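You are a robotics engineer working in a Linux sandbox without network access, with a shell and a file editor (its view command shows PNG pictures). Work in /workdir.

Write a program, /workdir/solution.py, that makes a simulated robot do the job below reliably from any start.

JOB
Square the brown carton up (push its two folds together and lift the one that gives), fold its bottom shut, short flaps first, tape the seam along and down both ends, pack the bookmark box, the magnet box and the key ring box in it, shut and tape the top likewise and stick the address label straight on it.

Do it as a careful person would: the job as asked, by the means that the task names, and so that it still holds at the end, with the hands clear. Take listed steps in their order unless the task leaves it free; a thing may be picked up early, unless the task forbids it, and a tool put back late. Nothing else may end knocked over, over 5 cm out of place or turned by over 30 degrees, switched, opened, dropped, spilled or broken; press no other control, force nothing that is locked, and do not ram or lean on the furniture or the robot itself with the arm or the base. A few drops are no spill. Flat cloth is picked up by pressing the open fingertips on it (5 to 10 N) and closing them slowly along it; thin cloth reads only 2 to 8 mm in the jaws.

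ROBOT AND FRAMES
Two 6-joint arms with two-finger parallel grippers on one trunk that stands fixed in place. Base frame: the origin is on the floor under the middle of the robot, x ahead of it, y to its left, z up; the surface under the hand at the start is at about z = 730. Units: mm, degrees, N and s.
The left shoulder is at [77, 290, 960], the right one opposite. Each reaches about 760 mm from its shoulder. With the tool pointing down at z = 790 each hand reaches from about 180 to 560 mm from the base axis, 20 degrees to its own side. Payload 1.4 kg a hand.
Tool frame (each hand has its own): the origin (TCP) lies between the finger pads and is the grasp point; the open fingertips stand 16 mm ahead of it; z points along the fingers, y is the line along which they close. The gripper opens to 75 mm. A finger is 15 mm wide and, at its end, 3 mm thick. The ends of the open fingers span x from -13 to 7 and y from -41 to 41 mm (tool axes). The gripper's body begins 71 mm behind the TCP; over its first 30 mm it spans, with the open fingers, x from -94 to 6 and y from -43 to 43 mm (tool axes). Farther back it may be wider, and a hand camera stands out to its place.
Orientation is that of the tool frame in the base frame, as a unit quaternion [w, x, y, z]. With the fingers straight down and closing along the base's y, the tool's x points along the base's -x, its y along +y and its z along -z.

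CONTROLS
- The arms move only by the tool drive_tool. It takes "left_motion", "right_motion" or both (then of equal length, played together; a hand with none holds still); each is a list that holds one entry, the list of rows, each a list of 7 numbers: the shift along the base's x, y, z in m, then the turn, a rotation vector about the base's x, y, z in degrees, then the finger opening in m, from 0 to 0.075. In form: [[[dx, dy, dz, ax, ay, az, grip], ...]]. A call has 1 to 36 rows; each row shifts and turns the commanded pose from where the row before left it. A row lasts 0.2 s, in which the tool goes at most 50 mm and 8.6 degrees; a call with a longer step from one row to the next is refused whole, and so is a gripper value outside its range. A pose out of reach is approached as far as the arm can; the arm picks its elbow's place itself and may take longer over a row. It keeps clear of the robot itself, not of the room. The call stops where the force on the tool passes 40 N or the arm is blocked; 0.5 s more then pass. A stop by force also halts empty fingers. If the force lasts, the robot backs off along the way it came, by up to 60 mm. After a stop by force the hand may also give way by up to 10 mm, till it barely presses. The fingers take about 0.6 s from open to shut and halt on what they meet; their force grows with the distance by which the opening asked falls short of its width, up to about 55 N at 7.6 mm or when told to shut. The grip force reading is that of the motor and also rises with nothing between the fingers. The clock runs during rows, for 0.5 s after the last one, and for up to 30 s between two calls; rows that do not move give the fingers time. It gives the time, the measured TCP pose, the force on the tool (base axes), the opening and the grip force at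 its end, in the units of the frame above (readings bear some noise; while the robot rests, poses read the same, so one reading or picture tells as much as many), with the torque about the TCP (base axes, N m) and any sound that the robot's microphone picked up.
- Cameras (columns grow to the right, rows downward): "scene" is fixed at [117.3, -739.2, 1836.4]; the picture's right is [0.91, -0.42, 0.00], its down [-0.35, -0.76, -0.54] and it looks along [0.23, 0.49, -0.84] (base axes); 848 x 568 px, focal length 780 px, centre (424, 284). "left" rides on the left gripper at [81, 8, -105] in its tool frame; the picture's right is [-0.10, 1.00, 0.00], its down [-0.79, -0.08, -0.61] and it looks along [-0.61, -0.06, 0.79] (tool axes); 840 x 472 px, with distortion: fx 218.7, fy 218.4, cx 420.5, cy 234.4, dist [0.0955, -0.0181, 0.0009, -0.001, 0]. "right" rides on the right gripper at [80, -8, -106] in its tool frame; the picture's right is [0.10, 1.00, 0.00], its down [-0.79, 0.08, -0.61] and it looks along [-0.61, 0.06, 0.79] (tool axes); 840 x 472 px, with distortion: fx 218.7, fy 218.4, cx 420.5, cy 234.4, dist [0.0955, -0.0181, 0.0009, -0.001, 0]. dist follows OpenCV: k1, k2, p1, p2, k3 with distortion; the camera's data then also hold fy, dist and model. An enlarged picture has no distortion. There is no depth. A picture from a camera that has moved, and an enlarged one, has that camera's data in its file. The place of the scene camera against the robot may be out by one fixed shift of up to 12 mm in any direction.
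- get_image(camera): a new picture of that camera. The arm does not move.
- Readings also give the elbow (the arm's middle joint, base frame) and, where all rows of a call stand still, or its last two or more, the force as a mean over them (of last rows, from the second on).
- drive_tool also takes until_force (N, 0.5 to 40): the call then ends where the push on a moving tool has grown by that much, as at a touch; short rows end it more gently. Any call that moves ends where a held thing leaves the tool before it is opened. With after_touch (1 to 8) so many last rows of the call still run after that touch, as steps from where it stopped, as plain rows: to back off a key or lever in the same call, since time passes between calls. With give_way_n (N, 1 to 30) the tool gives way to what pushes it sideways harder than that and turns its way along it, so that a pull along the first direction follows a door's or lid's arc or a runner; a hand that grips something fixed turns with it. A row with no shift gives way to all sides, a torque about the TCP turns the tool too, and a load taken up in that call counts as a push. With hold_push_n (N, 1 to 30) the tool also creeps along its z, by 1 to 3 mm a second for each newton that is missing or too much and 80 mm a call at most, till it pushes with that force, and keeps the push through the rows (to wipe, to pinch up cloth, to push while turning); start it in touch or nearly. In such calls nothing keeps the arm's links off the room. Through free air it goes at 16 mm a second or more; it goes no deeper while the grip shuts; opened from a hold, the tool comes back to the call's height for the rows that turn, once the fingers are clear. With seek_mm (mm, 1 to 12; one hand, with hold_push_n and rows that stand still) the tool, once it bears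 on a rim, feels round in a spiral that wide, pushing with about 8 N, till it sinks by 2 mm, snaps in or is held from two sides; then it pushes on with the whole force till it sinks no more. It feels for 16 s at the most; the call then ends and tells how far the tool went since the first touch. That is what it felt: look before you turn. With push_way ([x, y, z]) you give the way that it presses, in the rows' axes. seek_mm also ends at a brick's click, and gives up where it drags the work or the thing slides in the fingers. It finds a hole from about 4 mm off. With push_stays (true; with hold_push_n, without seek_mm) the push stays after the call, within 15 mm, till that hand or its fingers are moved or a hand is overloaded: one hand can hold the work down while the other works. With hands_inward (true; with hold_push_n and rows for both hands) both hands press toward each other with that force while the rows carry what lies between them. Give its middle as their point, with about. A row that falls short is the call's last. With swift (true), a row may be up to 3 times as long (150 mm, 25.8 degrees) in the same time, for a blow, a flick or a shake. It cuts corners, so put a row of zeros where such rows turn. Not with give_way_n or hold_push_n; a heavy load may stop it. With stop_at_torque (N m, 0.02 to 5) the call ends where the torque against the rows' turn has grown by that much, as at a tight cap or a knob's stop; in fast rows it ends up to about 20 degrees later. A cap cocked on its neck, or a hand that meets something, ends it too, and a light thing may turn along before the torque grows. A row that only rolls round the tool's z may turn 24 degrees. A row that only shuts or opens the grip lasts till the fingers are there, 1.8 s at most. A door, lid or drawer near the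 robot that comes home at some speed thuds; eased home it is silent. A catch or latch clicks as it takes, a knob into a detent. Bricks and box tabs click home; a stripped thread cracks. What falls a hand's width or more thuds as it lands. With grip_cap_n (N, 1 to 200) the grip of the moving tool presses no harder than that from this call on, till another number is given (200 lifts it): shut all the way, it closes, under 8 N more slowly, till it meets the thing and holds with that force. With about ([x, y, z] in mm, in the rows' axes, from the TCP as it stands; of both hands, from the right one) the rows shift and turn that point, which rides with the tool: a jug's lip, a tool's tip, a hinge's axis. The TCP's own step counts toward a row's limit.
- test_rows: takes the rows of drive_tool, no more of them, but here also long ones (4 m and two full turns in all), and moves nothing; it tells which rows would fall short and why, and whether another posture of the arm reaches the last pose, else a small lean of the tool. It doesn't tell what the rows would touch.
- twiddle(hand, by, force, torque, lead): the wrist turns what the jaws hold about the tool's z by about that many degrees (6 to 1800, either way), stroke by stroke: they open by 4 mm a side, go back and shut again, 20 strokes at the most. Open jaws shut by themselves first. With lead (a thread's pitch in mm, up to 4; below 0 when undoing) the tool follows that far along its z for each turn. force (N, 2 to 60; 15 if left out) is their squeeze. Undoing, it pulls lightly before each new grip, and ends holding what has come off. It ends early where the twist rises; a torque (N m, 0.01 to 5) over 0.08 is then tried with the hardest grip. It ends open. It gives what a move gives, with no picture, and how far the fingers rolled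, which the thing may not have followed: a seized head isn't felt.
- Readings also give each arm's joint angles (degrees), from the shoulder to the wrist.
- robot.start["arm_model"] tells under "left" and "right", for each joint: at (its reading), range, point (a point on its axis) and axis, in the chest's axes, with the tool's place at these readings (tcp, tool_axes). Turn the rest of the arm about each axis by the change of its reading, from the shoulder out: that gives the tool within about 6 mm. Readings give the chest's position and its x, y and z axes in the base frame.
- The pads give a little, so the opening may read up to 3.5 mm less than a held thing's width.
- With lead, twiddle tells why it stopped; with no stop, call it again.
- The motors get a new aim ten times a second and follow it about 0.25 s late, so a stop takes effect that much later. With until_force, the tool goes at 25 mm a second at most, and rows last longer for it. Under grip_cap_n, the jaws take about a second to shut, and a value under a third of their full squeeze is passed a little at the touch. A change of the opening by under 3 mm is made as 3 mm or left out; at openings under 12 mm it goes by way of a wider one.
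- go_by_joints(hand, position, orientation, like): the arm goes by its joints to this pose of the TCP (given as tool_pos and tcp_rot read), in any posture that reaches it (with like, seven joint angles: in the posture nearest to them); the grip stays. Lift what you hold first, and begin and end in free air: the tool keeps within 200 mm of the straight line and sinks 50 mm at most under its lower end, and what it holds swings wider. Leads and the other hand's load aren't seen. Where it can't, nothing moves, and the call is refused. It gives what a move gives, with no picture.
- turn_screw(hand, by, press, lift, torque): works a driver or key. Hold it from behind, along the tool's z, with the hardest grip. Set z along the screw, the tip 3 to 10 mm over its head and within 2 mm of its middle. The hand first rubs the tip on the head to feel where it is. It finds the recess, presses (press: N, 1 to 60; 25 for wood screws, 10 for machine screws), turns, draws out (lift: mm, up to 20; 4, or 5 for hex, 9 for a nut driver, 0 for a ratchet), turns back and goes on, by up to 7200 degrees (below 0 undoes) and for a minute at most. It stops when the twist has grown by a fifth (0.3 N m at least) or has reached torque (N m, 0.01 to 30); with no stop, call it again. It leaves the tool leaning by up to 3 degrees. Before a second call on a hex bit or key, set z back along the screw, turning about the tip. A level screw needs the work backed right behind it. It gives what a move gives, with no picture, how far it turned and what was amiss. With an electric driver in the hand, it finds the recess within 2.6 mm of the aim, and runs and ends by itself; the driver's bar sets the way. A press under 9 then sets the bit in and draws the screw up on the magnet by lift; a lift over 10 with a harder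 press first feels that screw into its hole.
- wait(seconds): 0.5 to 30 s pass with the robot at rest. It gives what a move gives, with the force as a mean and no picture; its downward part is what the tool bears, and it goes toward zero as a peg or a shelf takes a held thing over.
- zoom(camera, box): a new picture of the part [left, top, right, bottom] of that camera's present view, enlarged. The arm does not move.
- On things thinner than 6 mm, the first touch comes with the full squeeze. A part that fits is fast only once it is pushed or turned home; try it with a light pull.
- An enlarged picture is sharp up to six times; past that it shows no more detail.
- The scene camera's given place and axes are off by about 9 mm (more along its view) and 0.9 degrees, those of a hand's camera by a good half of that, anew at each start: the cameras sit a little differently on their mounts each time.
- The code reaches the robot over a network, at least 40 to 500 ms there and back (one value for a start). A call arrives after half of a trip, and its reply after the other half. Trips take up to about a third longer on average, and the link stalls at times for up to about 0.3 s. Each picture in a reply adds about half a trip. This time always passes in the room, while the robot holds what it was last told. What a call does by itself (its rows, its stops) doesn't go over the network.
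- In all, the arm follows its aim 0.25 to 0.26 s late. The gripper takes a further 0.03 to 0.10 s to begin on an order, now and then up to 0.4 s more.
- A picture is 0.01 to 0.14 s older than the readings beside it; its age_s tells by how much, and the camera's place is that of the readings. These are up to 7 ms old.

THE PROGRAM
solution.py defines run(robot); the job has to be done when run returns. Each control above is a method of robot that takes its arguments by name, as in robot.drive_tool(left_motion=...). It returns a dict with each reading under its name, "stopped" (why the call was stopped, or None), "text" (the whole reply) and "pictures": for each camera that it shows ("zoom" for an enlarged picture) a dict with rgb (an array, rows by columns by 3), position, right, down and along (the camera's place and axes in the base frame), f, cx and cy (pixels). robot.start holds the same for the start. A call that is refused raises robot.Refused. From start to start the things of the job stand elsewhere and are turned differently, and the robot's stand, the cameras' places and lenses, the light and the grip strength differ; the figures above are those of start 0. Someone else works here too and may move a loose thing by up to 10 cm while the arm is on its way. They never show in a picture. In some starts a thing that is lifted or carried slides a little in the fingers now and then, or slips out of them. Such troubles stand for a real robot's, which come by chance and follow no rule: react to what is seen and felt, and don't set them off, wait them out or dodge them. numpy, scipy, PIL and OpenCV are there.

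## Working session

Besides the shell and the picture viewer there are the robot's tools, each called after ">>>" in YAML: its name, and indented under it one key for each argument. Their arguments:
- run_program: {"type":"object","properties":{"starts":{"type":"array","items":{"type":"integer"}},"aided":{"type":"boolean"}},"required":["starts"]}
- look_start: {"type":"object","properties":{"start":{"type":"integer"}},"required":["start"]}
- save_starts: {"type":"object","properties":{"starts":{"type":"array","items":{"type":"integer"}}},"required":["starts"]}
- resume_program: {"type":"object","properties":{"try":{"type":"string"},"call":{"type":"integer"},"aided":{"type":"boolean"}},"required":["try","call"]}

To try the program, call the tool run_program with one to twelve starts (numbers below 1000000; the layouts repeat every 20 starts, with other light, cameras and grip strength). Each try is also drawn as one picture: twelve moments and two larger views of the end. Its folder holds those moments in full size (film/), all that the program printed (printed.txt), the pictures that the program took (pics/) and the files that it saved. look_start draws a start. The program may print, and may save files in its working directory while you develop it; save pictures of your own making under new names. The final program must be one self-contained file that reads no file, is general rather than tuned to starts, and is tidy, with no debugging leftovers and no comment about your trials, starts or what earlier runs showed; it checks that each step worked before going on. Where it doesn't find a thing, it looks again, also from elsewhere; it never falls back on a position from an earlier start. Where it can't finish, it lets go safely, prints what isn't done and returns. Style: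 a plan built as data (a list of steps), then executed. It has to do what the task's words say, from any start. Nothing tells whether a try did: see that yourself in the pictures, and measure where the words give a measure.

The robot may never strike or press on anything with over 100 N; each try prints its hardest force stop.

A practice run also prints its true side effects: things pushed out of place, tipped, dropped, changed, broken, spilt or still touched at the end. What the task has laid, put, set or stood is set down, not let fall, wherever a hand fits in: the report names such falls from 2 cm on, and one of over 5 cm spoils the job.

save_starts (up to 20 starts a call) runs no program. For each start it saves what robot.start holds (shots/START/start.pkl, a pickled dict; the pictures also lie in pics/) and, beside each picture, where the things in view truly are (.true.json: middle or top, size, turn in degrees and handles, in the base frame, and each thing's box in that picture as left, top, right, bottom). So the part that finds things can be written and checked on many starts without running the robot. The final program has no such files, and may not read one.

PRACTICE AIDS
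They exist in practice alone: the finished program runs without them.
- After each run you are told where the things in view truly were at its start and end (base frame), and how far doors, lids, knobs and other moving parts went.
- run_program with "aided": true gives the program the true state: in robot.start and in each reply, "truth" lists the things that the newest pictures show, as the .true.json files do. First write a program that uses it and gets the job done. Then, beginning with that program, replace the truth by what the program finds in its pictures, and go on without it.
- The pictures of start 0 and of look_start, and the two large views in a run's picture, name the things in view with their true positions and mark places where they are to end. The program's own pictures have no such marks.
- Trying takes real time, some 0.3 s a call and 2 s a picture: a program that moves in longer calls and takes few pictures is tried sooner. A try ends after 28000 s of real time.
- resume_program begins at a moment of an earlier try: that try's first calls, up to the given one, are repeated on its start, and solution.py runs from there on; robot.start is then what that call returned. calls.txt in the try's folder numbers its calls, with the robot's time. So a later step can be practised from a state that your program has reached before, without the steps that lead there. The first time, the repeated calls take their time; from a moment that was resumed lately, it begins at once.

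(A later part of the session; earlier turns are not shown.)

```bash
cd /workdir/dev; python3 - <<'E'
from ed import sub
# routes: a goal must be free of the other arm
sub('b','''    def route(self, hand, goal, solids, other, room=28.0):
        """Joint angles of a way to the goal that keeps clear of everything, or None."""''','''    def route(self, hand, goal, solids, other, distance, room=28.0):
        """Joint angles of a way that keeps clear of everything and ends at that distance from the other arm, or None."""''')
sub('b','''        if margin < -1:
            return None
        grip = max(goal.grip, arm.gap())
''','''        grip = max(goal.grip, arm.gap())
        if margin < -1 or apart(arm.bulk(last, grip), other) < distance:
            return None
''')
sub('b','self.route(hand, goals[hand], solids, bulks[OTHER[hand]])','self.route(hand, goals[hand], solids, bulks[OTHER[hand]], 0 if hand == order[-1] else 30)')
sub('b','''        raise Trouble(f"no free way for''','''        raise Blocked(f"no free way for''')
sub('a','''    """A step did not go as it should."""
''','''    """A step did not go as it should."""


class Blocked(Trouble):
    """There is no way to a goal."""


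class Moved(Trouble):
    """A thing is not where the step was planned for."""
''')
sub('f','''class Moved(Trouble):
    """A thing is not where the step was planned for."""


''','')
sub('f','GOOD_MATCH = 0.62\n','''GOOD_MATCH = 0.62
Load = namedtuple("Load", "name origin gap")
Load.__doc__ = "What a hand carries: its name, how it lay before, and how far it keeps the fingers apart."
''')
sub('f','self.tints = self.gun_home = self.gun_rest = None','self.tints = self.gun_home = None\n        self.loads, self.lost = {}, set()')
sub('f','''    def take(self, hand, name):
        self.rig[hand].cargo = self.things.pop(name).seen_from(self.rig[hand].here())
''','''    def take(self, hand, name, aim):
        """Notes that the hand has shut on a thing, which lies in it as if the hand were at the aim."""
        self.loads[hand] = Load(name, self.things.pop(name), self.rig[hand].gap())
        self.rig[hand].cargo = self.loads[hand].origin.seen_from(aim)

    def leave(self, hand, place):
        """Notes that the hand's load now lies at that place."""
        self.things[self.loads.pop(hand).name], self.rig[hand].cargo = place, None

    def sight_load(self, hand, cameras):
        """Measures how the load lies in the hand."""
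        arm, name = self.rig[hand], self.loads[hand].name
        views, here = [View(self.rig, camera) for camera in cameras], arm.here()
        fit = refine(arm.cargo.carried(here), views, self.screens(name), ("x", "y", "z", "roll", "pitch", "turn"))
        if fit.match < GOOD_MATCH:
            raise Trouble(f"the {name} can't be made out in the hand")
        arm.cargo = fit.thing.seen_from(here)
''')
sub('f','''        held = [arm.cargo.carried(arm.here()) for arm in self.rig.arms.values() if arm.cargo is not None]
''','''        held = [self.rig[hand].cargo.carried(self.rig[hand].here()) for hand, load in self.loads.items() if load.name != name]
''')
sub('f','''        self.rig.travel(goals)
        if not self.glance(name, goals, free):''','''        try:
            self.rig.travel(goals)
        except Blocked:
            self.park(*goals)
            self.rig.travel(goals)
        if not self.glance(name, goals, free):''')
sub('e','names = [*spans, *free]','names = list(dict.fromkeys([*spans, *free]))')
sub('d','return replace(self, shear=self.shear + amount).resting()','return replace(self, shear=self.shear + amount) if self.upright else self.sheared(self.shear + amount)')
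sub('g','''    del job.things[name]
    rig[hand].cargo = box.seen_from(box_aim(box, grasp._replace(lean=0)).up(0.45 * abs(grasp.lean)))
''','''    job.take(hand, name, box_aim(box, grasp._replace(lean=0)).up(0.45 * abs(grasp.lean)))
''')
sub('g','def set_down(job, hand, name, target, opening):','def set_down(job, hand, target):')
sub('g','''    job.things[name], arm.cargo = target, None
    rig.grip([hand], opening)
''','''    opening = min(75.0, job.loads[hand].gap + (38 if isinstance(target, Gun) else 20))
    job.leave(hand, target)
    rig.grip([hand], opening)
    rig.move({hand: arm.aim.up(75)}, loose=True)


def put_back(job, hand):
    """Sets the hand's load down where it was taken from."""
    origin = job.loads[hand].origin
    job.rig.travel({hand: job.rig[hand].cargo.aim_for(origin).up(60)}, speed=30)
    set_down(job, hand, origin)
''')
sub('g','''    set_down(job, hand, name, target, there.grip)
    rig.move({hand: there.up(60)}, {hand: there.up(60).gripping(75.0)})
''','''    set_down(job, hand, target)
    rig.grip([hand], 75.0)
''')
sub('g','job.take(RIGHT, GUN)','job.take(RIGHT, GUN, rig[RIGHT].here())')
sub('g','''    set_down(job, RIGHT, GUN, target, 60.0)
    rig.move({RIGHT: rig[RIGHT].aim.up(90)})
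''','''    set_down(job, RIGHT, target)
''')
sub('g','job.gun_home or cargo.carried(rig[RIGHT].here())','job.gun_home or job.loads[RIGHT].origin')
s=open('/workdir/fin/j_tape.py').read()
a=s.index('def sight_gun'); b=s.index('def lay_tape'); s=s[:a]+s[b:]
s=s.replace('        job.gun_rest = job.things[GUN]\n','').replace('sight_gun(job)','job.sight_load(RIGHT, HANDS)')
s=s[:s.index('def lay_gun_down')]+'''def lay_gun_down(job):
    if RIGHT in job.loads:
        put_back(job, RIGHT)
    job.find(GUN, RIGHT)
'''
open('/workdir/fin/j_tape.py','w').write(s)
sub('l','''    held = arm.cargo

    def over(up, lean=8):
        return held.aim_for(berthed(job.carton, name, up, lean))

    job.approach(CARTON, {RIGHT: over(200, 0)}, SIDES)
''','''    held = arm.cargo

    def over(up, lean=8):
        return held.aim_for(berthed(job.carton, name, up, lean))

    job.approach(CARTON, {RIGHT: over(200, 0)}, SIDES)
    job.sight_load(RIGHT, [RIGHT])
    held = arm.cargo
''')
sub('l','''    arm.cargo = None
''','''    job.leave(RIGHT, berthed(job.carton, name))
''')
sub('l','''    job.things[name] = berthed(job.carton, name)
''','')
sub('h','''    if job.carton.shear < 40:
        lay_ready(job)
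        if job.carton.shear < 8:
            prise(job)
        push_folds(job)
    job.find(CARTON, LEFT, spans={"shear": 66, "y": 14})
''','''    if job.carton.shear < 40:
        for _ in range(4):
            lay_ready(job)
            if job.carton.shear > 7:
                break
            prise(job)
        push_folds(job)
    job.find(CARTON, LEFT, ["shear"], {"shear": 30, "x": 28, "y": 42, "yaw": 12})
''')
sub('h','''    job.carton = job.carton.sheared(10)
''','''    job.carton = job.carton.sheared(7)
    if not job.glance(CARTON, HANDS, spans={"shear": 6}):
        job.find(CARTON, RIGHT, spans={"shear": 6})
''')
s=open('/workdir/fin/z_plan.py').read()
s=s[:s.index('def back_off')]+'''def back_off(job, hand):
    """Lets go of the carton and takes the hand away from it."""
    arm = job.rig[hand]
    here = arm.here().gripping(max(arm.gap(), min(arm.gap() + 25, 75.0) * (arm.read("finger_force") > 4)))
    ways = [[here, here.back(back), here.back(back).up(up)] for back in (50, 25, 0) for up in (50, 20, 0)]
    way = best(ways, lambda aims, floor: min(arm.solve(aim)[1] for aim in aims[1:]), 0)[0]
    try:
        job.rig.move(*({hand: aim} for aim in way), speed=12, loose=True)
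    except Trouble as trouble:
        print(f"Backing off: {trouble}.")


def free_hands(job):
    """After a trouble: notes what has slipped out, sets down what has not, and looks for what fell."""
    rig = job.rig
    rig.take_reading(rig.robot.wait(seconds=1))
    for hand, load in list(job.loads.items()):
        if rig[hand].gap() < load.gap - 6:
            below = rig[hand].cargo.carried(rig[hand].here())
            job.leave(hand, load.origin.placed(below.centre, below.yaw))
            job.lost.add((load.name, hand))
    for hand in HANDS:
        if hand not in job.loads and not (hand == LEFT and job.holding) and norm(rig[hand].aim.tcp - PARK[hand].tcp) > 20:
            back_off(job, hand)
    for hand in list(job.loads):
        put_back(job, hand)
    for name, hand in sorted(job.lost):
        job.find(name, hand)
        job.lost.remove((name, hand))


def attempt(job, step):
    """Tries a step a few times, and tells whether it was done."""
    tries, troubled = TRIES, False
    while tries > 0:
        try:
            if troubled:
                free_hands(job)
            troubled = False
            step.action(job, *step.arguments)
            return True
        except Moved as news:
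            print(f"About to {step.words}: {news}.")
            tries, troubled = tries - 0.25, bool(job.loads)
        except (Trouble, job.rig.robot.Refused) as trouble:
            print(f"Trying to {step.words}: {trouble}.")
            tries, troubled = tries - 1, True
    return False


def give_up(job):
    job.holding, job.lost = False, set()
    try:
        free_hands(job)
        job.park(*HANDS)
    except (Trouble, job.rig.robot.Refused) as trouble:
        print(f"Letting go: {trouble}.")


def run(robot):
    job = Job(robot)
    for number, step in enumerate(PLAN):
        if not attempt(job, step):
            give_up(job)
            print("Not done: " + "; ".join(step.words for step in PLAN[number:]) + ".")
            return
    print("The carton is packed, taped shut and labelled.")
'''
open('/workdir/fin/z_plan.py','w').write(s)
sub('/workdir/dev/hook.py',"def print(*a): builtins.print(*a); log('PRINT', *a)","def print(*a): log('PRINT', *a)")
sub('/workdir/dev/hook.py',"job.__dict__.setdefault('holding', False)","upgrade(job)")
sub('/workdir/dev/hook.py',"def spy(robot)","""def upgrade(job):
    for k, v in dict(holding=False, loads={}, lost=set()).items(): job.__dict__.setdefault(k, v)
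    return job
_sight = Job.sight_load
def _sl(self, hand, cameras):
    arm = self.rig[hand]; a = arm.cargo; name = self.loads[hand].name
    if not globals().get('DRY'): dump(self, f'load{SPY[0].pics + len(cameras):03d}.pkl')
    try: _sight(self, hand, cameras)
    finally:
        b = arm.cargo; p = GUN_ROLLER if name == GUN else vec(0, 0, 0); T = SPY[0].truth if SPY[0] else {}
        log(f'  load {name.split()[0]} p{SPY[0] and SPY[0].pics} shift{(b.at(*p) - a.at(*p)).round(1).tolist()} turn{turn_of(a.rotation.T @ b.rotation).round(1).tolist()}', truth_error(name, b.carried(arm.here()), T))
Job.sight_load = _sl
def spy(robot)""")
sub('/workdir/dev/dry3.py',"m=job.rig.robot=Mock(job);","m=job.rig.robot=Mock(upgrade(job));")
sub('/workdir/dev/dry3.py',"Job.accept=mod._accept;","Job.accept=mod._accept; Job.sight_load=mod._sight;")
sub('/workdir/dev/why.py',"job.rig.robot=Mock(job)","job.rig.robot=Mock(upgrade(job))")
sub('/workdir/dev/hook.py',"    k = [id(s) for s in PLAN]","    if job.rig.heard: log('HEARD', *job.rig.heard); job.rig.heard.clear()\n    k = [id(s) for s in PLAN]")
E
(timeout 570 python3 dry3.py 1 22 1 2 3  & timeout 570 python3 dry3.py 1 22 7 9 11 ; wait ) 2>&1 | sed 's/stcu:[0-9]* //g; s/ftsf:[^ ]* //' | cut -c1-250; ./bld tries=3
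```

```text
7 ok 423c 98p 7s
1 FAIL 10 Trouble('no room to turn the carton over') set_sideways:2522 choose:35 209c 51p 25s lttgr:2@460,-600,45 mttg:8 otc:0@372,-170,0 stc:27 stc:30 otc:0@372,-170,0 otc:0@372,-170,0 otc:0@372,-170,0 otc:0@372,-170,0 ttc:8@365,-60,36 ttco:-4@385,-
2 ok 454c 106p 10s
9 ok 484c 122p 41s
3 ok 481c 110p 15s
11 ok 468c 108p 11s
```

>>> run_program:
  starts: [2,7,3]
  aided: true

```text
start 2: the program ran to its end; ended at 416 s after 213 calls; force stops 0; side effects: none; picture: runs/082_start2/film.png
truly, at the start (base frame, mm): brown carton middle [471.0, -127.0, 732.0], turned -101.0 degrees; bookmark box middle [405.0, 201.0, 742.0], turned -27.0 degrees; brown carton inside top [427.0, -119.0, 813.0], turned -101.0 degrees; magnet box middle [498.0, 89.0, 746.0], turned 7.0 degrees; key ring box middle [310.0, 8.0, 744.0], turned -177.0 degrees; address label middle [671.0, 44.0, 805.0], turned -61.0 degrees; chipboard gift tag middle [340.0, 590.0, 761.0], turned -7.0 degrees; kitchen scale tare button middle [365.0, 674.0, 779.0], slid to -0.0 (shut 0.0, open 2.0); chipboard gift tag middle [170.0, 590.0, 761.0], turned 6.0 degrees; brown carton front bottom flap middle [381.0, -110.0, 732.0], turned to 0.0 degrees (shut 90.0, open 0.0); brown carton left bottom flap middle [391.0, -81.0, 738.0], turned to 0.0 degrees (shut 90.0, open 0.0); brown carton back bottom flap middle [351.0, -267.0, 741.0], turned to 0.0 degrees (shut 90.0, open 0.0); brown carton left wall middle [476.0, -98.0, 738.0], turned to 2.0 degrees (shut 90.0, open 0.0); brown carton right bottom flap middle [350.0, -298.0, 735.0], turned to -0.0 degrees (shut 90.0, open 0.0); kitchen scale middle [310.0, 760.0, 769.0], turned 0.0 degrees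; brown carton back wall middle [441.0, -284.0, 741.0], turned to 178.0 degrees (shut 90.0, open 0.0)
truly, at the end (base frame, mm): bookmark box middle [405.0, 201.0, 742.0], turned -27.0 degrees; brown carton inside top [430.0, -105.0, 814.0], turned -101.0 degrees; magnet box middle [535.0, 240.0, 746.0], turned 1.0 degrees; address label middle [671.0, 44.0, 805.0], turned -61.0 degrees; chipboard gift tag middle [340.0, 590.0, 761.0], turned -7.0 degrees; kitchen scale tare button middle [365.0, 674.0, 779.0], slid to -0.0 (shut 0.0, open 2.0); kitchen scale middle [310.0, 760.0, 769.0], turned 0.0 degrees; brown carton right bottom flap middle [352.0, -283.0, 738.0], turned to 0.3 degrees (shut 90.0, open 0.0); teal tape gun middle [464.0, -612.0, 759.0], turned 36.0 degrees; brown carton back bottom flap middle [354.0, -252.0, 748.0], turned to 0.0 degrees (shut 90.0, open 0.0); brown carton right wall middle [438.0, -300.0, 738.0], turned to 4.6 degrees (shut 90.0, open 0.0); brown carton back wall middle [444.0, -270.0, 748.0], turned to 175.4 degrees (shut 90.0, open 0.0)
truly, parts that move: kitchen scale tare button slides from 0 (shut) to 2 (open) mm: -0 at the start, -0 to -0 on the way, -0 at the end; brown carton front bottom flap turns from 90 (shut) to 0 (open) degrees: 0 at the start, -0.1 to 0 on the way, -0 at the end; brown carton left bottom flap turns from 90 (shut) to 0 (open) degrees: 0 at the start, 0 to 0 on the way, -0 at the end; brown carton back bottom flap turns from 90 (shut) to 0 (open) degrees: 0 at the start, 0 to 0 on the way, 0 at the end; brown carton left wall turns from 90 (shut) to 0 (open) degrees: 2 at the start, 2 to 35.1 on the way, 4.6 at the end; brown carton right bottom flap turns from 90 (shut) to 0 (open) degrees: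 -0 at the start, -0 to 0.3 on the way, 0.3 at the end; brown carton back wall turns from 90 (shut) to 0 (open) degrees: 178 at the start, 144.9 to 178 on the way, 175.4 at the end; brown carton right wall turns from 90 (shut) to 0 (open) degrees: 2 at the start, 2 to 35.1 on the way, 4.6 at the end

start 7: the program ran to its end; ended at 528 s after 279 calls; force stops 0; side effects: none; picture: runs/082_start7/film.png
truly, at the start (base frame, mm): brown carton middle [443.0, -89.0, 732.0], turned -87.0 degrees; bookmark box middle [459.0, 279.0, 742.0], turned 51.0 degrees; brown carton inside top [399.0, -92.0, 813.0], turned -87.0 degrees; magnet box middle [523.0, 127.0, 746.0], turned 24.0 degrees; key ring box middle [373.0, 126.0, 744.0], turned -145.0 degrees; address label middle [695.0, 114.0, 805.0], turned -94.0 degrees; brown carton left bottom flap middle [354.0, -64.0, 738.0], turned to 0.0 degrees (shut 90.0, open 0.0); brown carton front bottom flap middle [352.0, -94.0, 732.0], turned to 0.0 degrees (shut 90.0, open 0.0); brown carton left wall middle [441.0, -59.0, 738.0], turned to 2.0 degrees (shut 90.0, open 0.0); brown carton back bottom flap middle [361.0, -254.0, 741.0], turned to 0.0 degrees (shut 90.0, open 0.0); brown carton right bottom flap middle [367.0, -284.0, 735.0], turned to -0.0 degrees (shut 90.0, open 0.0); brown carton back wall middle [452.0, -249.0, 741.0], turned to 178.0 degrees (shut 90.0, open 0.0); brown carton left top flap middle [529.0, -54.0, 738.0], turned to 0.0 degrees (shut 90.0, open 0.0); brown carton front top flap middle [534.0, -84.0, 732.0], turned to 0.0 degrees (shut 90.0, open 0.0); brown carton right wall middle [454.0, -279.0, 735.0], turned to 2.0 degrees (shut 90.0, open 0.0); chipboard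 gift tag middle [170.0, 690.0, 761.0], turned 6.0 degrees
truly, at the end (base frame, mm): brown carton middle [352.0, -150.0, 861.0], turned -47.0 degrees; bookmark box middle [459.0, 279.0, 742.0], turned 51.0 degrees; brown carton inside top [411.0, -95.0, 906.0], turned -47.0 degrees; key ring box middle [373.0, 126.0, 744.0], turned -145.0 degrees; address label middle [695.0, 114.0, 805.0], turned -94.0 degrees; chipboard gift tag middle [170.0, 690.0, 761.0], turned 6.0 degrees; chipboard gift tag middle [340.0, 690.0, 761.0], turned -7.0 degrees; brown carton front bottom flap middle [351.0, -151.0, 953.0], turned to -1.8 degrees (shut 90.0, open 0.0); teal tape gun middle [470.0, -596.0, 759.0], turned 36.0 degrees
truly, parts that move: brown carton left bottom flap turns from 90 (shut) to 0 (open) degrees: 0 at the start, 0 to 131.1 on the way, 67.7 at the end; brown carton front bottom flap turns from 90 (shut) to 0 (open) degrees: 0 at the start, -15.1 to 0.1 on the way, -1.8 at the end; brown carton left wall turns from 90 (shut) to 0 (open) degrees: 2 at the start, 2 to 122.6 on the way, 89.1 at the end; brown carton back bottom flap turns from 90 (shut) to 0 (open) degrees: 0 at the start, -8.5 to 60.6 on the way, 8.5 at the end; brown carton right bottom flap turns from 90 (shut) to 0 (open) degrees: -0 at the start, -0.4 to 131.8 on the way, 78.1 at the end; brown carton back wall turns from 90 (shut) to 0 (open) degrees: 178 at the start, 57.4 to 178 on the way, 90.9 at the end; brown carton left top flap turns from 90 (shut) to 0 (open) degrees: 0 at the start, 0 to 0 on the way, 0 at the end; brown carton front top flap turns from 90 (shut) to 0 (open) degrees: 0 at the start, 0 to 1.4 on the way, 0.3 at the end

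start 3: the program ran to its end; ended at 756 s after 435 calls; force stops 0; side effects: none; picture: runs/082_start3/film.png
truly, at the start (base frame, mm): brown carton middle [402.0, -186.0, 732.0], turned -97.0 degrees; bookmark box middle [434.0, 128.0, 742.0], turned 64.0 degrees; brown carton inside top [358.0, -180.0, 813.0], turned -97.0 degrees; magnet box middle [391.0, -8.0, 746.0], turned 178.0 degrees; key ring box middle [268.0, 52.0, 744.0], turned 111.0 degrees; address label middle [547.0, 83.0, 805.0], turned -87.0 degrees; brown carton front bottom flap middle [312.0, -175.0, 732.0], turned to 0.0 degrees (shut 90.0, open 0.0); brown carton left bottom flap middle [319.0, -145.0, 738.0], turned to 0.0 degrees (shut 90.0, open 0.0); brown carton left wall middle [406.0, -156.0, 738.0], turned to 2.0 degrees (shut 90.0, open 0.0); brown carton back bottom flap middle [292.0, -333.0, 741.0], turned to 0.0 degrees (shut 90.0, open 0.0); brown carton back wall middle [383.0, -345.0, 741.0], turned to 178.0 degrees (shut 90.0, open 0.0); brown carton right bottom flap middle [292.0, -364.0, 735.0], turned to -0.0 degrees (shut 90.0, open 0.0); brown carton right wall middle [379.0, -375.0, 735.0], turned to 2.0 degrees (shut 90.0, open 0.0); brown carton left top flap middle [493.0, -167.0, 738.0], turned to 0.0 degrees (shut 90.0, open 0.0); brown carton front top flap middle [493.0, -197.0, 732.0], turned to 0.0 degrees (shut 90.0, open 0.0); brown carton back top flap middle [474.0, -356.0, 741.0], turned to 0.0 degrees (shut 90.0, open 0.0)
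truly, at the end (base frame, mm): brown carton middle [341.0, -128.0, 861.0], turned -53.0 degrees; magnet box middle [418.0, 239.0, 746.0], turned 180.0 degrees; key ring box middle [539.0, 236.0, 744.0], turned 180.0 degrees; address label middle [547.0, 83.0, 805.0], turned -87.0 degrees; teal tape gun middle [349.0, -614.0, 759.0], turned 35.0 degrees; brown carton front bottom flap middle [341.0, -128.0, 953.0], turned to -1.0 degrees (shut 90.0, open 0.0)
truly, parts that move: brown carton front bottom flap turns from 90 (shut) to 0 (open) degrees: 0 at the start, -15.8 to 0.5 on the way, -1 at the end; brown carton left bottom flap turns from 90 (shut) to 0 (open) degrees: 0 at the start, 0 to 131.9 on the way, 68 at the end; brown carton left wall turns from 90 (shut) to 0 (open) degrees: 2 at the start, 2 to 129.8 on the way, 88.1 at the end; brown carton back bottom flap turns from 90 (shut) to 0 (open) degrees: 0 at the start, -10.4 to 86.2 on the way, 11 at the end; brown carton back wall turns from 90 (shut) to 0 (open) degrees: 178 at the start, 50.2 to 178 on the way, 91.9 at the end; brown carton right bottom flap turns from 90 (shut) to 0 (open) degrees: -0 at the start, -2.6 to 132 on the way, 85.6 at the end; brown carton right wall turns from 90 (shut) to 0 (open) degrees: 2 at the start, 2 to 129.8 on the way, 88.1 at the end; brown carton left top flap turns from 90 (shut) to 0 (open) degrees: 0 at the start, 0 to 4.8 on the way, 0.1 at the end
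```

```bash
cd /workdir/dev; ./S 82
```

```text
082_start2: last step 3 FAILED cpu 81 rej 24
    Trying to square the carton up: the carton can't be found.
    Trying to square the carton up: the carton can't be found.
    Trying to square the carton up: the carton can't be found.
082_start3: last step 7 FAILED cpu 124 rej 22
    About to square the carton up: the carton has moved.
    About to square the carton up: the carton has moved.
    Trying to square the carton up: the carton can't be found.
    About to square the carton up: the carton has moved.
    About to fold the bottom's long flaps: the carton has moved.
    Trying to fold the bottom's long flaps: left hand out of reach, approached as far as the arm can: row 23 (row 23: the arm would meet the robot's body.
    About to fold the bottom's long flaps: the carton has moved.
    About to fold the bottom's long flaps: the carton has moved.
    Trying to fold the bottom's long flaps: the carton has not come along.
    About to fold the bottom's long flaps: the carton has moved.
082_start7: last step 7 FAILED cpu 74 rej 8
    Trying to fold the bottom's long flaps: left hand out of reach, approached as far as the arm can: row 1 (row 1: the arm can't take that pose from this posture.
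    About to fold the bottom's long flaps: the carton has moved.
    Trying to fold the bottom's long flaps: the carton has not come along.
    About to fold the bottom's long flaps: the carton has moved.
    Trying to fold the bottom's long flaps: the carton has not come along.
```

```bash
cd /workdir/dev; ./T 082_start7 7 1 26; echo;  ./T 082_start3 7 1 34 | grep -vE "^#[0-9]+ (pinch|leave)"; echo; ./T 082_start2 3 | grep -E "see|PRINT|prise/m R" | head -14
```

```text
== 7 fold the bottom's long flaps
  see carton p54 m0.97/1440 [378,-79,861] y0 err[-5,-4,0]~2 sh88 fl[-1,66,1,67] 
#214 pinch_long/m L[459,39,987] F[1,0,0] g50 
#216 pinch_long/m L[458,-10,961] F[0,-1,0] g50 
#217 pinch_long/g L[459,-10,960] F[-2,0,0] g2 c[380,-73,862] w87 b:68,68,-1,-1
#218 fold_far/m L[417,7,962] F[2,0,2] g2 c[412,-95,862] w88 b:68,68,-1,0
#219 fold_far/t R[377,-134,1028] F[-2,0,-1] g75 
  see carton p56 m0.75/2592 [409,-99,861] y46 err[-2,-4,-1]~1 sh87 fl[1,64,0,69] 
#222 fold_far/m R[385,-125,945] F[0,0,1] g75 
#224 fold_far/m R[388,-128,905] F[2,-2,2] g75 c[412,-94,861] w88 b:92,94,-1,0
#225 bend_long/m L[392,-16,950] F[0,1,3] g3 c[410,-94,861] w88 b:92,95,-1,40
#226 fold_far/m L[383,-30,941] F[-3,1,9] g3 d[3,6,-7] R[463,-114,950] F[3,1,0] g0 c[406,-102,866] w88 b:87,89,-14,60
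#227 fold_far/m R[467,-111,939] F[2,2,4] g0 c[406,-103,864] w88 b:87,89,-15,61
#228 leave_long/g L[384,-33,941] F[1,-1,1] g26 c[389,-121,861] w88 b:84,89,-2,41 t:0,0,1,-0 >> left hand out of reach, approached as far as the arm ca
PRINT Trying to fold the bottom's long flaps: left hand out of reach, approached as far as the arm can: row 1 (row 1: the arm can't take that pose fro
#229 free_hands:2797 
#230 back_off/m L[335,-11,993] F[0,0,-2] g26 c[353,-95,861] w88 b:81,88,-2,30
#231 back_off/m R[453,-125,1033] F[-3,0,-2] g25 c[344,-96,861] w88 b:81,88,-2,30
  see carton p57 m0.37/1168 [413,-87,861] y49 err[18,19,0]~69 sh87 fl[39,67,-1,60] REJECTED
  see carton p58 m0.34/1936 [418,-88,861] y45 err[24,20,0]~74 sh87 fl[48,63,-1,69] REJECTED
  see carton p58 m0.55/1712 [515,-131,861] y34 err[83,-1,0]~89 sh87 fl[41,69,-3,66] REJECTED
  see carton p59 m0.30/4096 [416,-105,861] y50 err[21,1,0]~67 sh87 fl[43,74,-3,65] REJECTED
  see carton p59 m0.91/3552 [341,-98,861] y34 err[-3,-2,0]~1 sh87 fl[32,76,-3,87] 
PRINT About to fold the bottom's long flaps: the carton has moved.
  see carton p60 m0.78/1520 [343,-103,861] y36 err[-1,-6,0]~3 sh87 fl[37,78,-11,86] 
#244 pinch_long/m L[302,12,973] F[0,1,0] g50 

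== 7 fold the bottom's long flaps
  see carton p95 m0.96/1456 [382,-80,861] y-1 err[-2,-2,0]~1 sh88 fl[-1,66,1,67] 
#382 fold_far/m L[418,28,961] F[1,0,2] g3 c[416,-79,863] w88 b:68,68,-1,1
#383 fold_far/t R[375,-116,1027] F[0,0,-1] g75 
#384 fold_far/t R[378,-114,1029] F[-1,0,-1] g75 
  see carton p97 m0.72/2720 [414,-80,861] y46 err[-2,-1,-2]~2 sh88 fl[-6,65,1,65] 
#387 fold_far/m R[391,-104,948] F[1,0,1] g75 
#389 fold_far/m R[389,-105,905] F[0,-1,3] g75 c[416,-79,862] w88 b:95,96,-1,1
#390 bend_long/m L[395,6,950] F[1,0,2] g3 c[414,-78,862] w88 b:95,96,-1,41
#391 fold_far/m L[387,-6,941] F[-1,3,10] g3 d[0,5,-8] R[468,-93,949] F[3,1,2] g0 c[412,-84,867] w88 b:87,89,-15,61
#392 fold_far/m R[474,-87,939] F[2,1,4] g0 c[410,-86,866] w88 b:87,89,-16,61
#395 fold_far/m R[466,-100,906] F[1,0,3] g0 c[332,-90,861] w88 b:83,89,-2,38
  see carton p98 m0.49/1152 [419,-81,861] y45 err[-5,23,0]~92 sh88 fl[83,94,0,89] REJECTED
  see carton p99 m0.41/1888 [423,-78,861] y44 err[1,30,0]~94 sh88 fl[95,94,-8,84] REJECTED
  see carton p99 m0.80/2144 [328,-91,861] y45 err[-2,-1,0]~0 sh88 fl[89,76,-5,86] 
PRINT About to fold the bottom's long flaps: the carton has moved.
#401 approach/t L[253,22,919] F[0,0,1] g50  >> left hand out of reach, approached as far as the arm can: row 23 (row 23: the arm would meet the robot'
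PRINT Trying to fold the bottom's long flaps: left hand out of reach, approached as far as the arm can: row 23 (row 23: the arm would meet the robot's
#402 free_hands:2797 
#403 back_off/m L[227,24,973] F[0,1,-1] g50 
  see carton p100 m0.43/1136 [339,-96,861] y50 err[17,40,0]~36 sh88 fl[91,79,0,86] REJECTED
  see carton p101 m0.42/1648 [323,-95,861] y39 err[2,13,0]~77 sh88 fl[99,85,-6,88] REJECTED
  see carton p101 m0.85/2400 [327,-202,861] y52 err[-2,0,0]~1 sh88 fl[68,77,-7,87] 
PRINT About to fold the bottom's long flaps: the carton has moved.
  see carton p102 m0.50/1168 [337,-197,861] y51 err[35,-17,-12]~14 sh88 fl[63,76,-4,87] REJECTED
  see carton p103 m0.69/1920 [329,-185,861] y57 err[5,-7,0]~1 sh88 fl[52,83,-5,84] 
PRINT About to fold the bottom's long flaps: the carton has moved.
  see carton p104 m0.80/1200 [322,-180,861] y56 err[-2,-3,0]~3 sh88 fl[50,82,16,86] 

  see carton p34 m0.78/2816 [441,-208,738] y-11 err[-15,-2,3]~2 sh4 fl[0,0,0,0] 
#141 prise/m R[350,-395,733] F[0,0,-1] g0 
#145 prise/m R[349,-383,733] F[0,-4,3] g0 
#146 prise/m R[354,-354,820] F[0,-3,-1] g0 c[460,-192,780] w35 b:0,0,0,0
#147 prise/m R[346,-406,794] F[1,-1,0] g0 c[457,-204,747] w10 b:0,0,0,0
  see carton p36 m0.87/2608 [444,-207,749] y-11 err[-14,-2,2]~2 sh11 fl[0,0,0,0] 
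  see carton p38 m0.82/2384 [444,-204,748] y-10 err[-13,1,2]~4 sh11 fl[0,0,0,0] 
  see carton p39 m0.54/1504 [437,-209,788] y-12 err[-24,-27,45]~20 sh43 fl[0,0,0,0] REJECTED
  see carton p39 m0.56/1184 [406,-182,803] y0 err[-48,-26,37]~47 sh61 fl[0,0,0,0] REJECTED
  see carton p40 m0.44/2912 [439,-200,792] y-12 err[-23,-19,49]~20 sh47 fl[0,0,0,0] REJECTED
  see carton p40 m0.42/2624 [443,-175,801] y-11 err[-23,-16,35]~45 sh57 fl[0,0,0,0] REJECTED
  see carton p41 m0.41/4368 [444,-173,783] y-11 err[-20,-8,23]~34 sh38 fl[0,0,0,0] REJECTED
  see carton p41 m0.36/5056 [434,-246,804] y-11 err[-17,-16,37]~77 sh62 fl[0,0,0,0] REJECTED
  see carton p42 m0.41/5584 [445,-172,784] y-11 err[-20,-7,24]~34 sh39 fl[0,0,0,0] REJECTED
```

```bash
cd /workdir/dev; cat > /tmp/w1.py <<'E'
import sys; sys.path.insert(0,'/workdir/dev')
from why import *
def lp(carton, side, angle, tilt, grip=0.0, u=86, reach=58):
    sign = 1 if side == "far" else -1
    return Aim(carton.on_flap(side, angle, reach, u * sign), carton.rotation @ ry(-sign * angle) @ leaning(-90, tilt), grip)
job=state(3,18)
carton=job.carton.placed(vec(410,-100,0),46).folded(left=90,right=90,near=0)
B=carton.blocks(); nearflap=stacked([B[7]])
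for tilt,u in ((76,86),(58,86),(70,90),(67,92),(64,94)):
  for ang in (66,60):
    far=[{LEFT:lp(carton,'far',ang,tilt,3,u)},{LEFT:lp(carton,'far',ang,tilt,26,u)},{LEFT:lp(carton,'far',ang,tilt,26,u).back(45)}]
    body=lambda ms: [round(float((gaps((b:=balls(LEFT,job.rig[LEFT].model.links(job.rig[LEFT].solve(m[LEFT])[0]),m[LEFT].grip))[:,:3],nearflap)[0]-b[:,3]).min())) for m in ms]
    print('  ',tilt,u,ang,why(job,far,below=16),body(far))
E
python3 /tmp/w1.py; X=zzzz ./T 082_start2 3 | grep -E "push_folds" | cut -c1-135 | head -16; grep -h "see" ../runs/082_start2/log.txt | head -7 | cut -c1-100
```

```text
   76 86 66 0l:J4=-87(2) 0l:fore-robot(3) 1l:J4=-87(2) 1l:fore-robot(3) 2l:J4=-94(-17) 2l:wrist-robot(1) [14, 11, 44]
   76 86 60 0l:J4=-83(15) 1l:J4=-83(15) 2l:J4=-89(-2) [18, 14, 46]
   58 86 66  [-8, -8, 11]
   58 86 60  [-9, -9, 13]
   70 90 66 0l:fore-robot(13) 1l:fore-robot(13) 2l:J4=-83(14) 2l:wrist-robot(9) [7, 4, 37]
   70 90 60  [12, 7, 39]
   67 92 66 2l:wrist-robot(12) [4, 0, 33]
   67 92 60  [9, 4, 35]
   64 94 66  [1, -3, 29]
   64 94 60  [6, 1, 31]
#156 push_folds/m L[473,-9,744] F[1,0,0] g0 R[411,-382,772] F[-2,1,0] g26 c[458,-204,746] w9 b:0,0,0,0
#157 push_folds/s L[471,-7,742] F[-1,1,0] g0 R[414,-384,771] F[-2,1,1] g26 c[458,-204,745] w8 b:0,0,0,0
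#158 push_folds/s L[472,-5,744] F[3,-1,-1] g0 
#159 push_folds/f L[471,-6,732] F[1,0,3] g0  >>  7: the force on the tool changed by as much as was asked
#160 push_folds/m L[471,-4,731] F[2,0,2] g0 R[414,-385,760] F[-1,1,0] g26 c[458,-204,742] w6 b:0,0,0,0
#161 push_folds/m R[417,-358,758] F[1,-2,-1] g26 c[459,-191,741] w4 b:0,0,0,0
#162 push_folds/m R[419,-346,788] F[1,0,-1] g26 
#163 push_folds/m R[423,-329,823] F[0,0,-1] g26 
#164 push_folds/m R[427,-307,847] F[2,-1,-1] g26 
#165 push_folds/m R[430,-284,869] F[3,0,0] g26 
#166 push_folds/m R[435,-256,883] F[2,-1,0] g26 c[459,-191,740] w4 b:0,0,0,0
#167 push_folds/m R[440,-229,889] F[0,0,0] g26 
#168 push_folds/m R[441,-247,868] F[-1,-1,0] g26 
#169 push_folds/m R[423,-321,867] F[-2,1,-1] g26 c[459,-192,741] w5 b:0,0,0,0
#170 push_folds/m L[471,-3,771] F[-1,1,0] g0 R[424,-323,925] F[1,0,0] g26 c[459,-192,740] w5 b:0,0,0,0
  see label p25 m0.87/1188 [658,41,805] y29 err[-13,-3,0] -0.0 
  see bookmark p25 m0.93/1716 [395,198,742] y-28 err[-10,-3,0] -0.7 
  see magnet p25 m0.85/2424 [486,87,746] y6 err[-12,-2,0] -0.7 
  see key p25 m0.91/1524 [298,6,744] y3 err[-12,-2,0] -0.1 
  see tape p25 m0.79/3933 [463,-529,759] y5 err[-18,-4,0] -0.8 
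  see carton p25 m0.85/8608 [442,-208,738] y-11 err[-14,-2,2]~2 sh3 fl[0,0,0,0] 
  see magnet p26 m0.98/504 [486,87,746] y7 err[-12,-2,0] -0.3 
```

```bash
cd /workdir; ls; ls dev; wc -l fin/*.py; cat dev/bld dev/S dev/T dev/G
```

```text
__pycache__
dev
fin
pics
runs
shots
solution.py
start0
w
G
L
S
T
Z
a1.py
a2.py
a3.py
an.py
ba.py
ba2.py
ba3.py
ba4.py
bld
c1.py
c10.py
c11.py
c2.py
c3.py
c4.py
c5.py
c6.py
c7.py
c8.py
c9.py
cam.py
dry
dry2
dry3.py
ed.py
g1.py
g10.py
g11.py
g12.py
g13.py
g14.py
g15.py
g16.py
g2.py
g3.py
g4.py
g5.py
g6.py
g7.py
g8.py
g9.py
h1.py
hdr.py
hook.py
k1.py
k10.py
k11.py
k12.py
k13.py
k14.py
k2.py
k3.py
k4.py
k5.py
k6.py
k7.py
k8.py
k9.py
kin.py
lay.py
lib.py
mk
mont.py
off.py
p1.py
s1.py
t1.py
t10.py
t11.py
t12.py
t13.py
t14.py
t15.py
t16.py
t17.py
t18.py
t19.py
t2.py
t20.py
t21.py
t22.py
t23.py
t24.py
t25.py
t26.py
t27.py
t28.py
t29.py
t3.py
t30.py
t31.py
t32.py
t33.py
t34.py
t4.py
t5.py
t6.py
t7.py
t8.py
t9.py
u.py
why.py
   243 fin/a_geometry.py
   408 fin/b_rig.py
   254 fin/c_sight.py
   294 fin/d_things.py
   224 fin/e_find.py
   218 fin/f_job.py
   206 fin/g_clear.py
   295 fin/h_open.py
   190 fin/i_fold.py
    86 fin/j_tape.py
   140 fin/k_turn.py
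    79 fin/l_pack.py
   113 fin/m_label.py
    98 fin/z_plan.py
  2848 total
#!/usr/bin/env python3
"""bld final | bld [from=RUN:STEP] [stop=STEP] [tries=N] [dev files]"""
import sys,glob,zlib,base64,os,py_compile
src=''.join(open(f).read() for f in sorted(glob.glob('/workdir/fin/[a-z]_*.py'))); o=dict(a.split('=') for a in sys.argv[1:] if '=' in a)
if sys.argv[1:]!=['final']:
    src+='\n\n'
    if 'from' in o:
        r,k=o['from'].split(':'); d=glob.glob(f'/workdir/runs/{r}' if '_' in r else f'/workdir/runs/{r}*')[0]; f=glob.glob(f'{d}/state{int(k):02d}_*.pkl')[0]; call=int(f[:-4].split('_')[-1])
        src+=f'RESUME=({int(k)},{base64.b64encode(zlib.compress(open(f,"rb").read()))!r},{call})\n'; print('resume',os.path.basename(d),call)
    if 'stop' in o: src+=f'STOP={o["stop"]}\n'
    if 'tries' in o: src+=f'DEV_TRIES={o["tries"]}\n'
    for f in ['hook.py']+[a for a in sys.argv[1:] if '=' not in a]: src+=open('/workdir/dev/'+f).read()
open('/workdir/solution.py','w').write(src); py_compile.compile('/workdir/solution.py',doraise=True)
#!/bin/bash
# S RUN : one-line summaries of all tries of a run number (and later ones)
for d in $(ls -d /workdir/runs/* | awk -F/ -v n=$1 '{split($4,a,"_"); if (a[1]+0>=n+0) print}'); do
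echo "$(basename $d): last step $(grep -E '^== [0-9]+ (done|FAILED)' $d/log.txt | tail -1 | cut -d' ' -f2,3) cpu $(grep -E '^== .* cpu' $d/log.txt | awk '{s+=$NF} END {print s}') rej $(grep -c REJECTED $d/log.txt)"; grep -E "^PRINT (Trying|About|Back)|Error" $d/log.txt | cut -c7-170 | sed 's/^/    /'; done
#!/bin/bash
# T RUN STEP [from] [to] : the log of one step
d=$(ls -d /workdir/runs/$1* | tail -1); awk -v s=$2 '$0 ~ "^== "s" "{p=1} p{print} $0 ~ "^== "s" (done|FAILED)"{exit}' $d/log.txt | grep -vE "${X:-(approach|park|view_from):[0-9]+/t [^>]*$|/s [^>]*$}" | sed -E 's/ t:[-0-9,]+$//; s/stopped in row//; s/ \((left|right) hand\)//; s/:[0-9]{3,4}\//\//' | sed -n "${3:-1},${4:-999}p" | cut -c1-${W:-150}
#!/bin/bash
# G [RUN] [pattern] [n]: log of a run
d=$(ls -d /workdir/runs/${1:-}* | tail -1); grep -E "${2:-.}" $d/log.txt | tail -${3:-40} | cut -c1-${W:-175}
```

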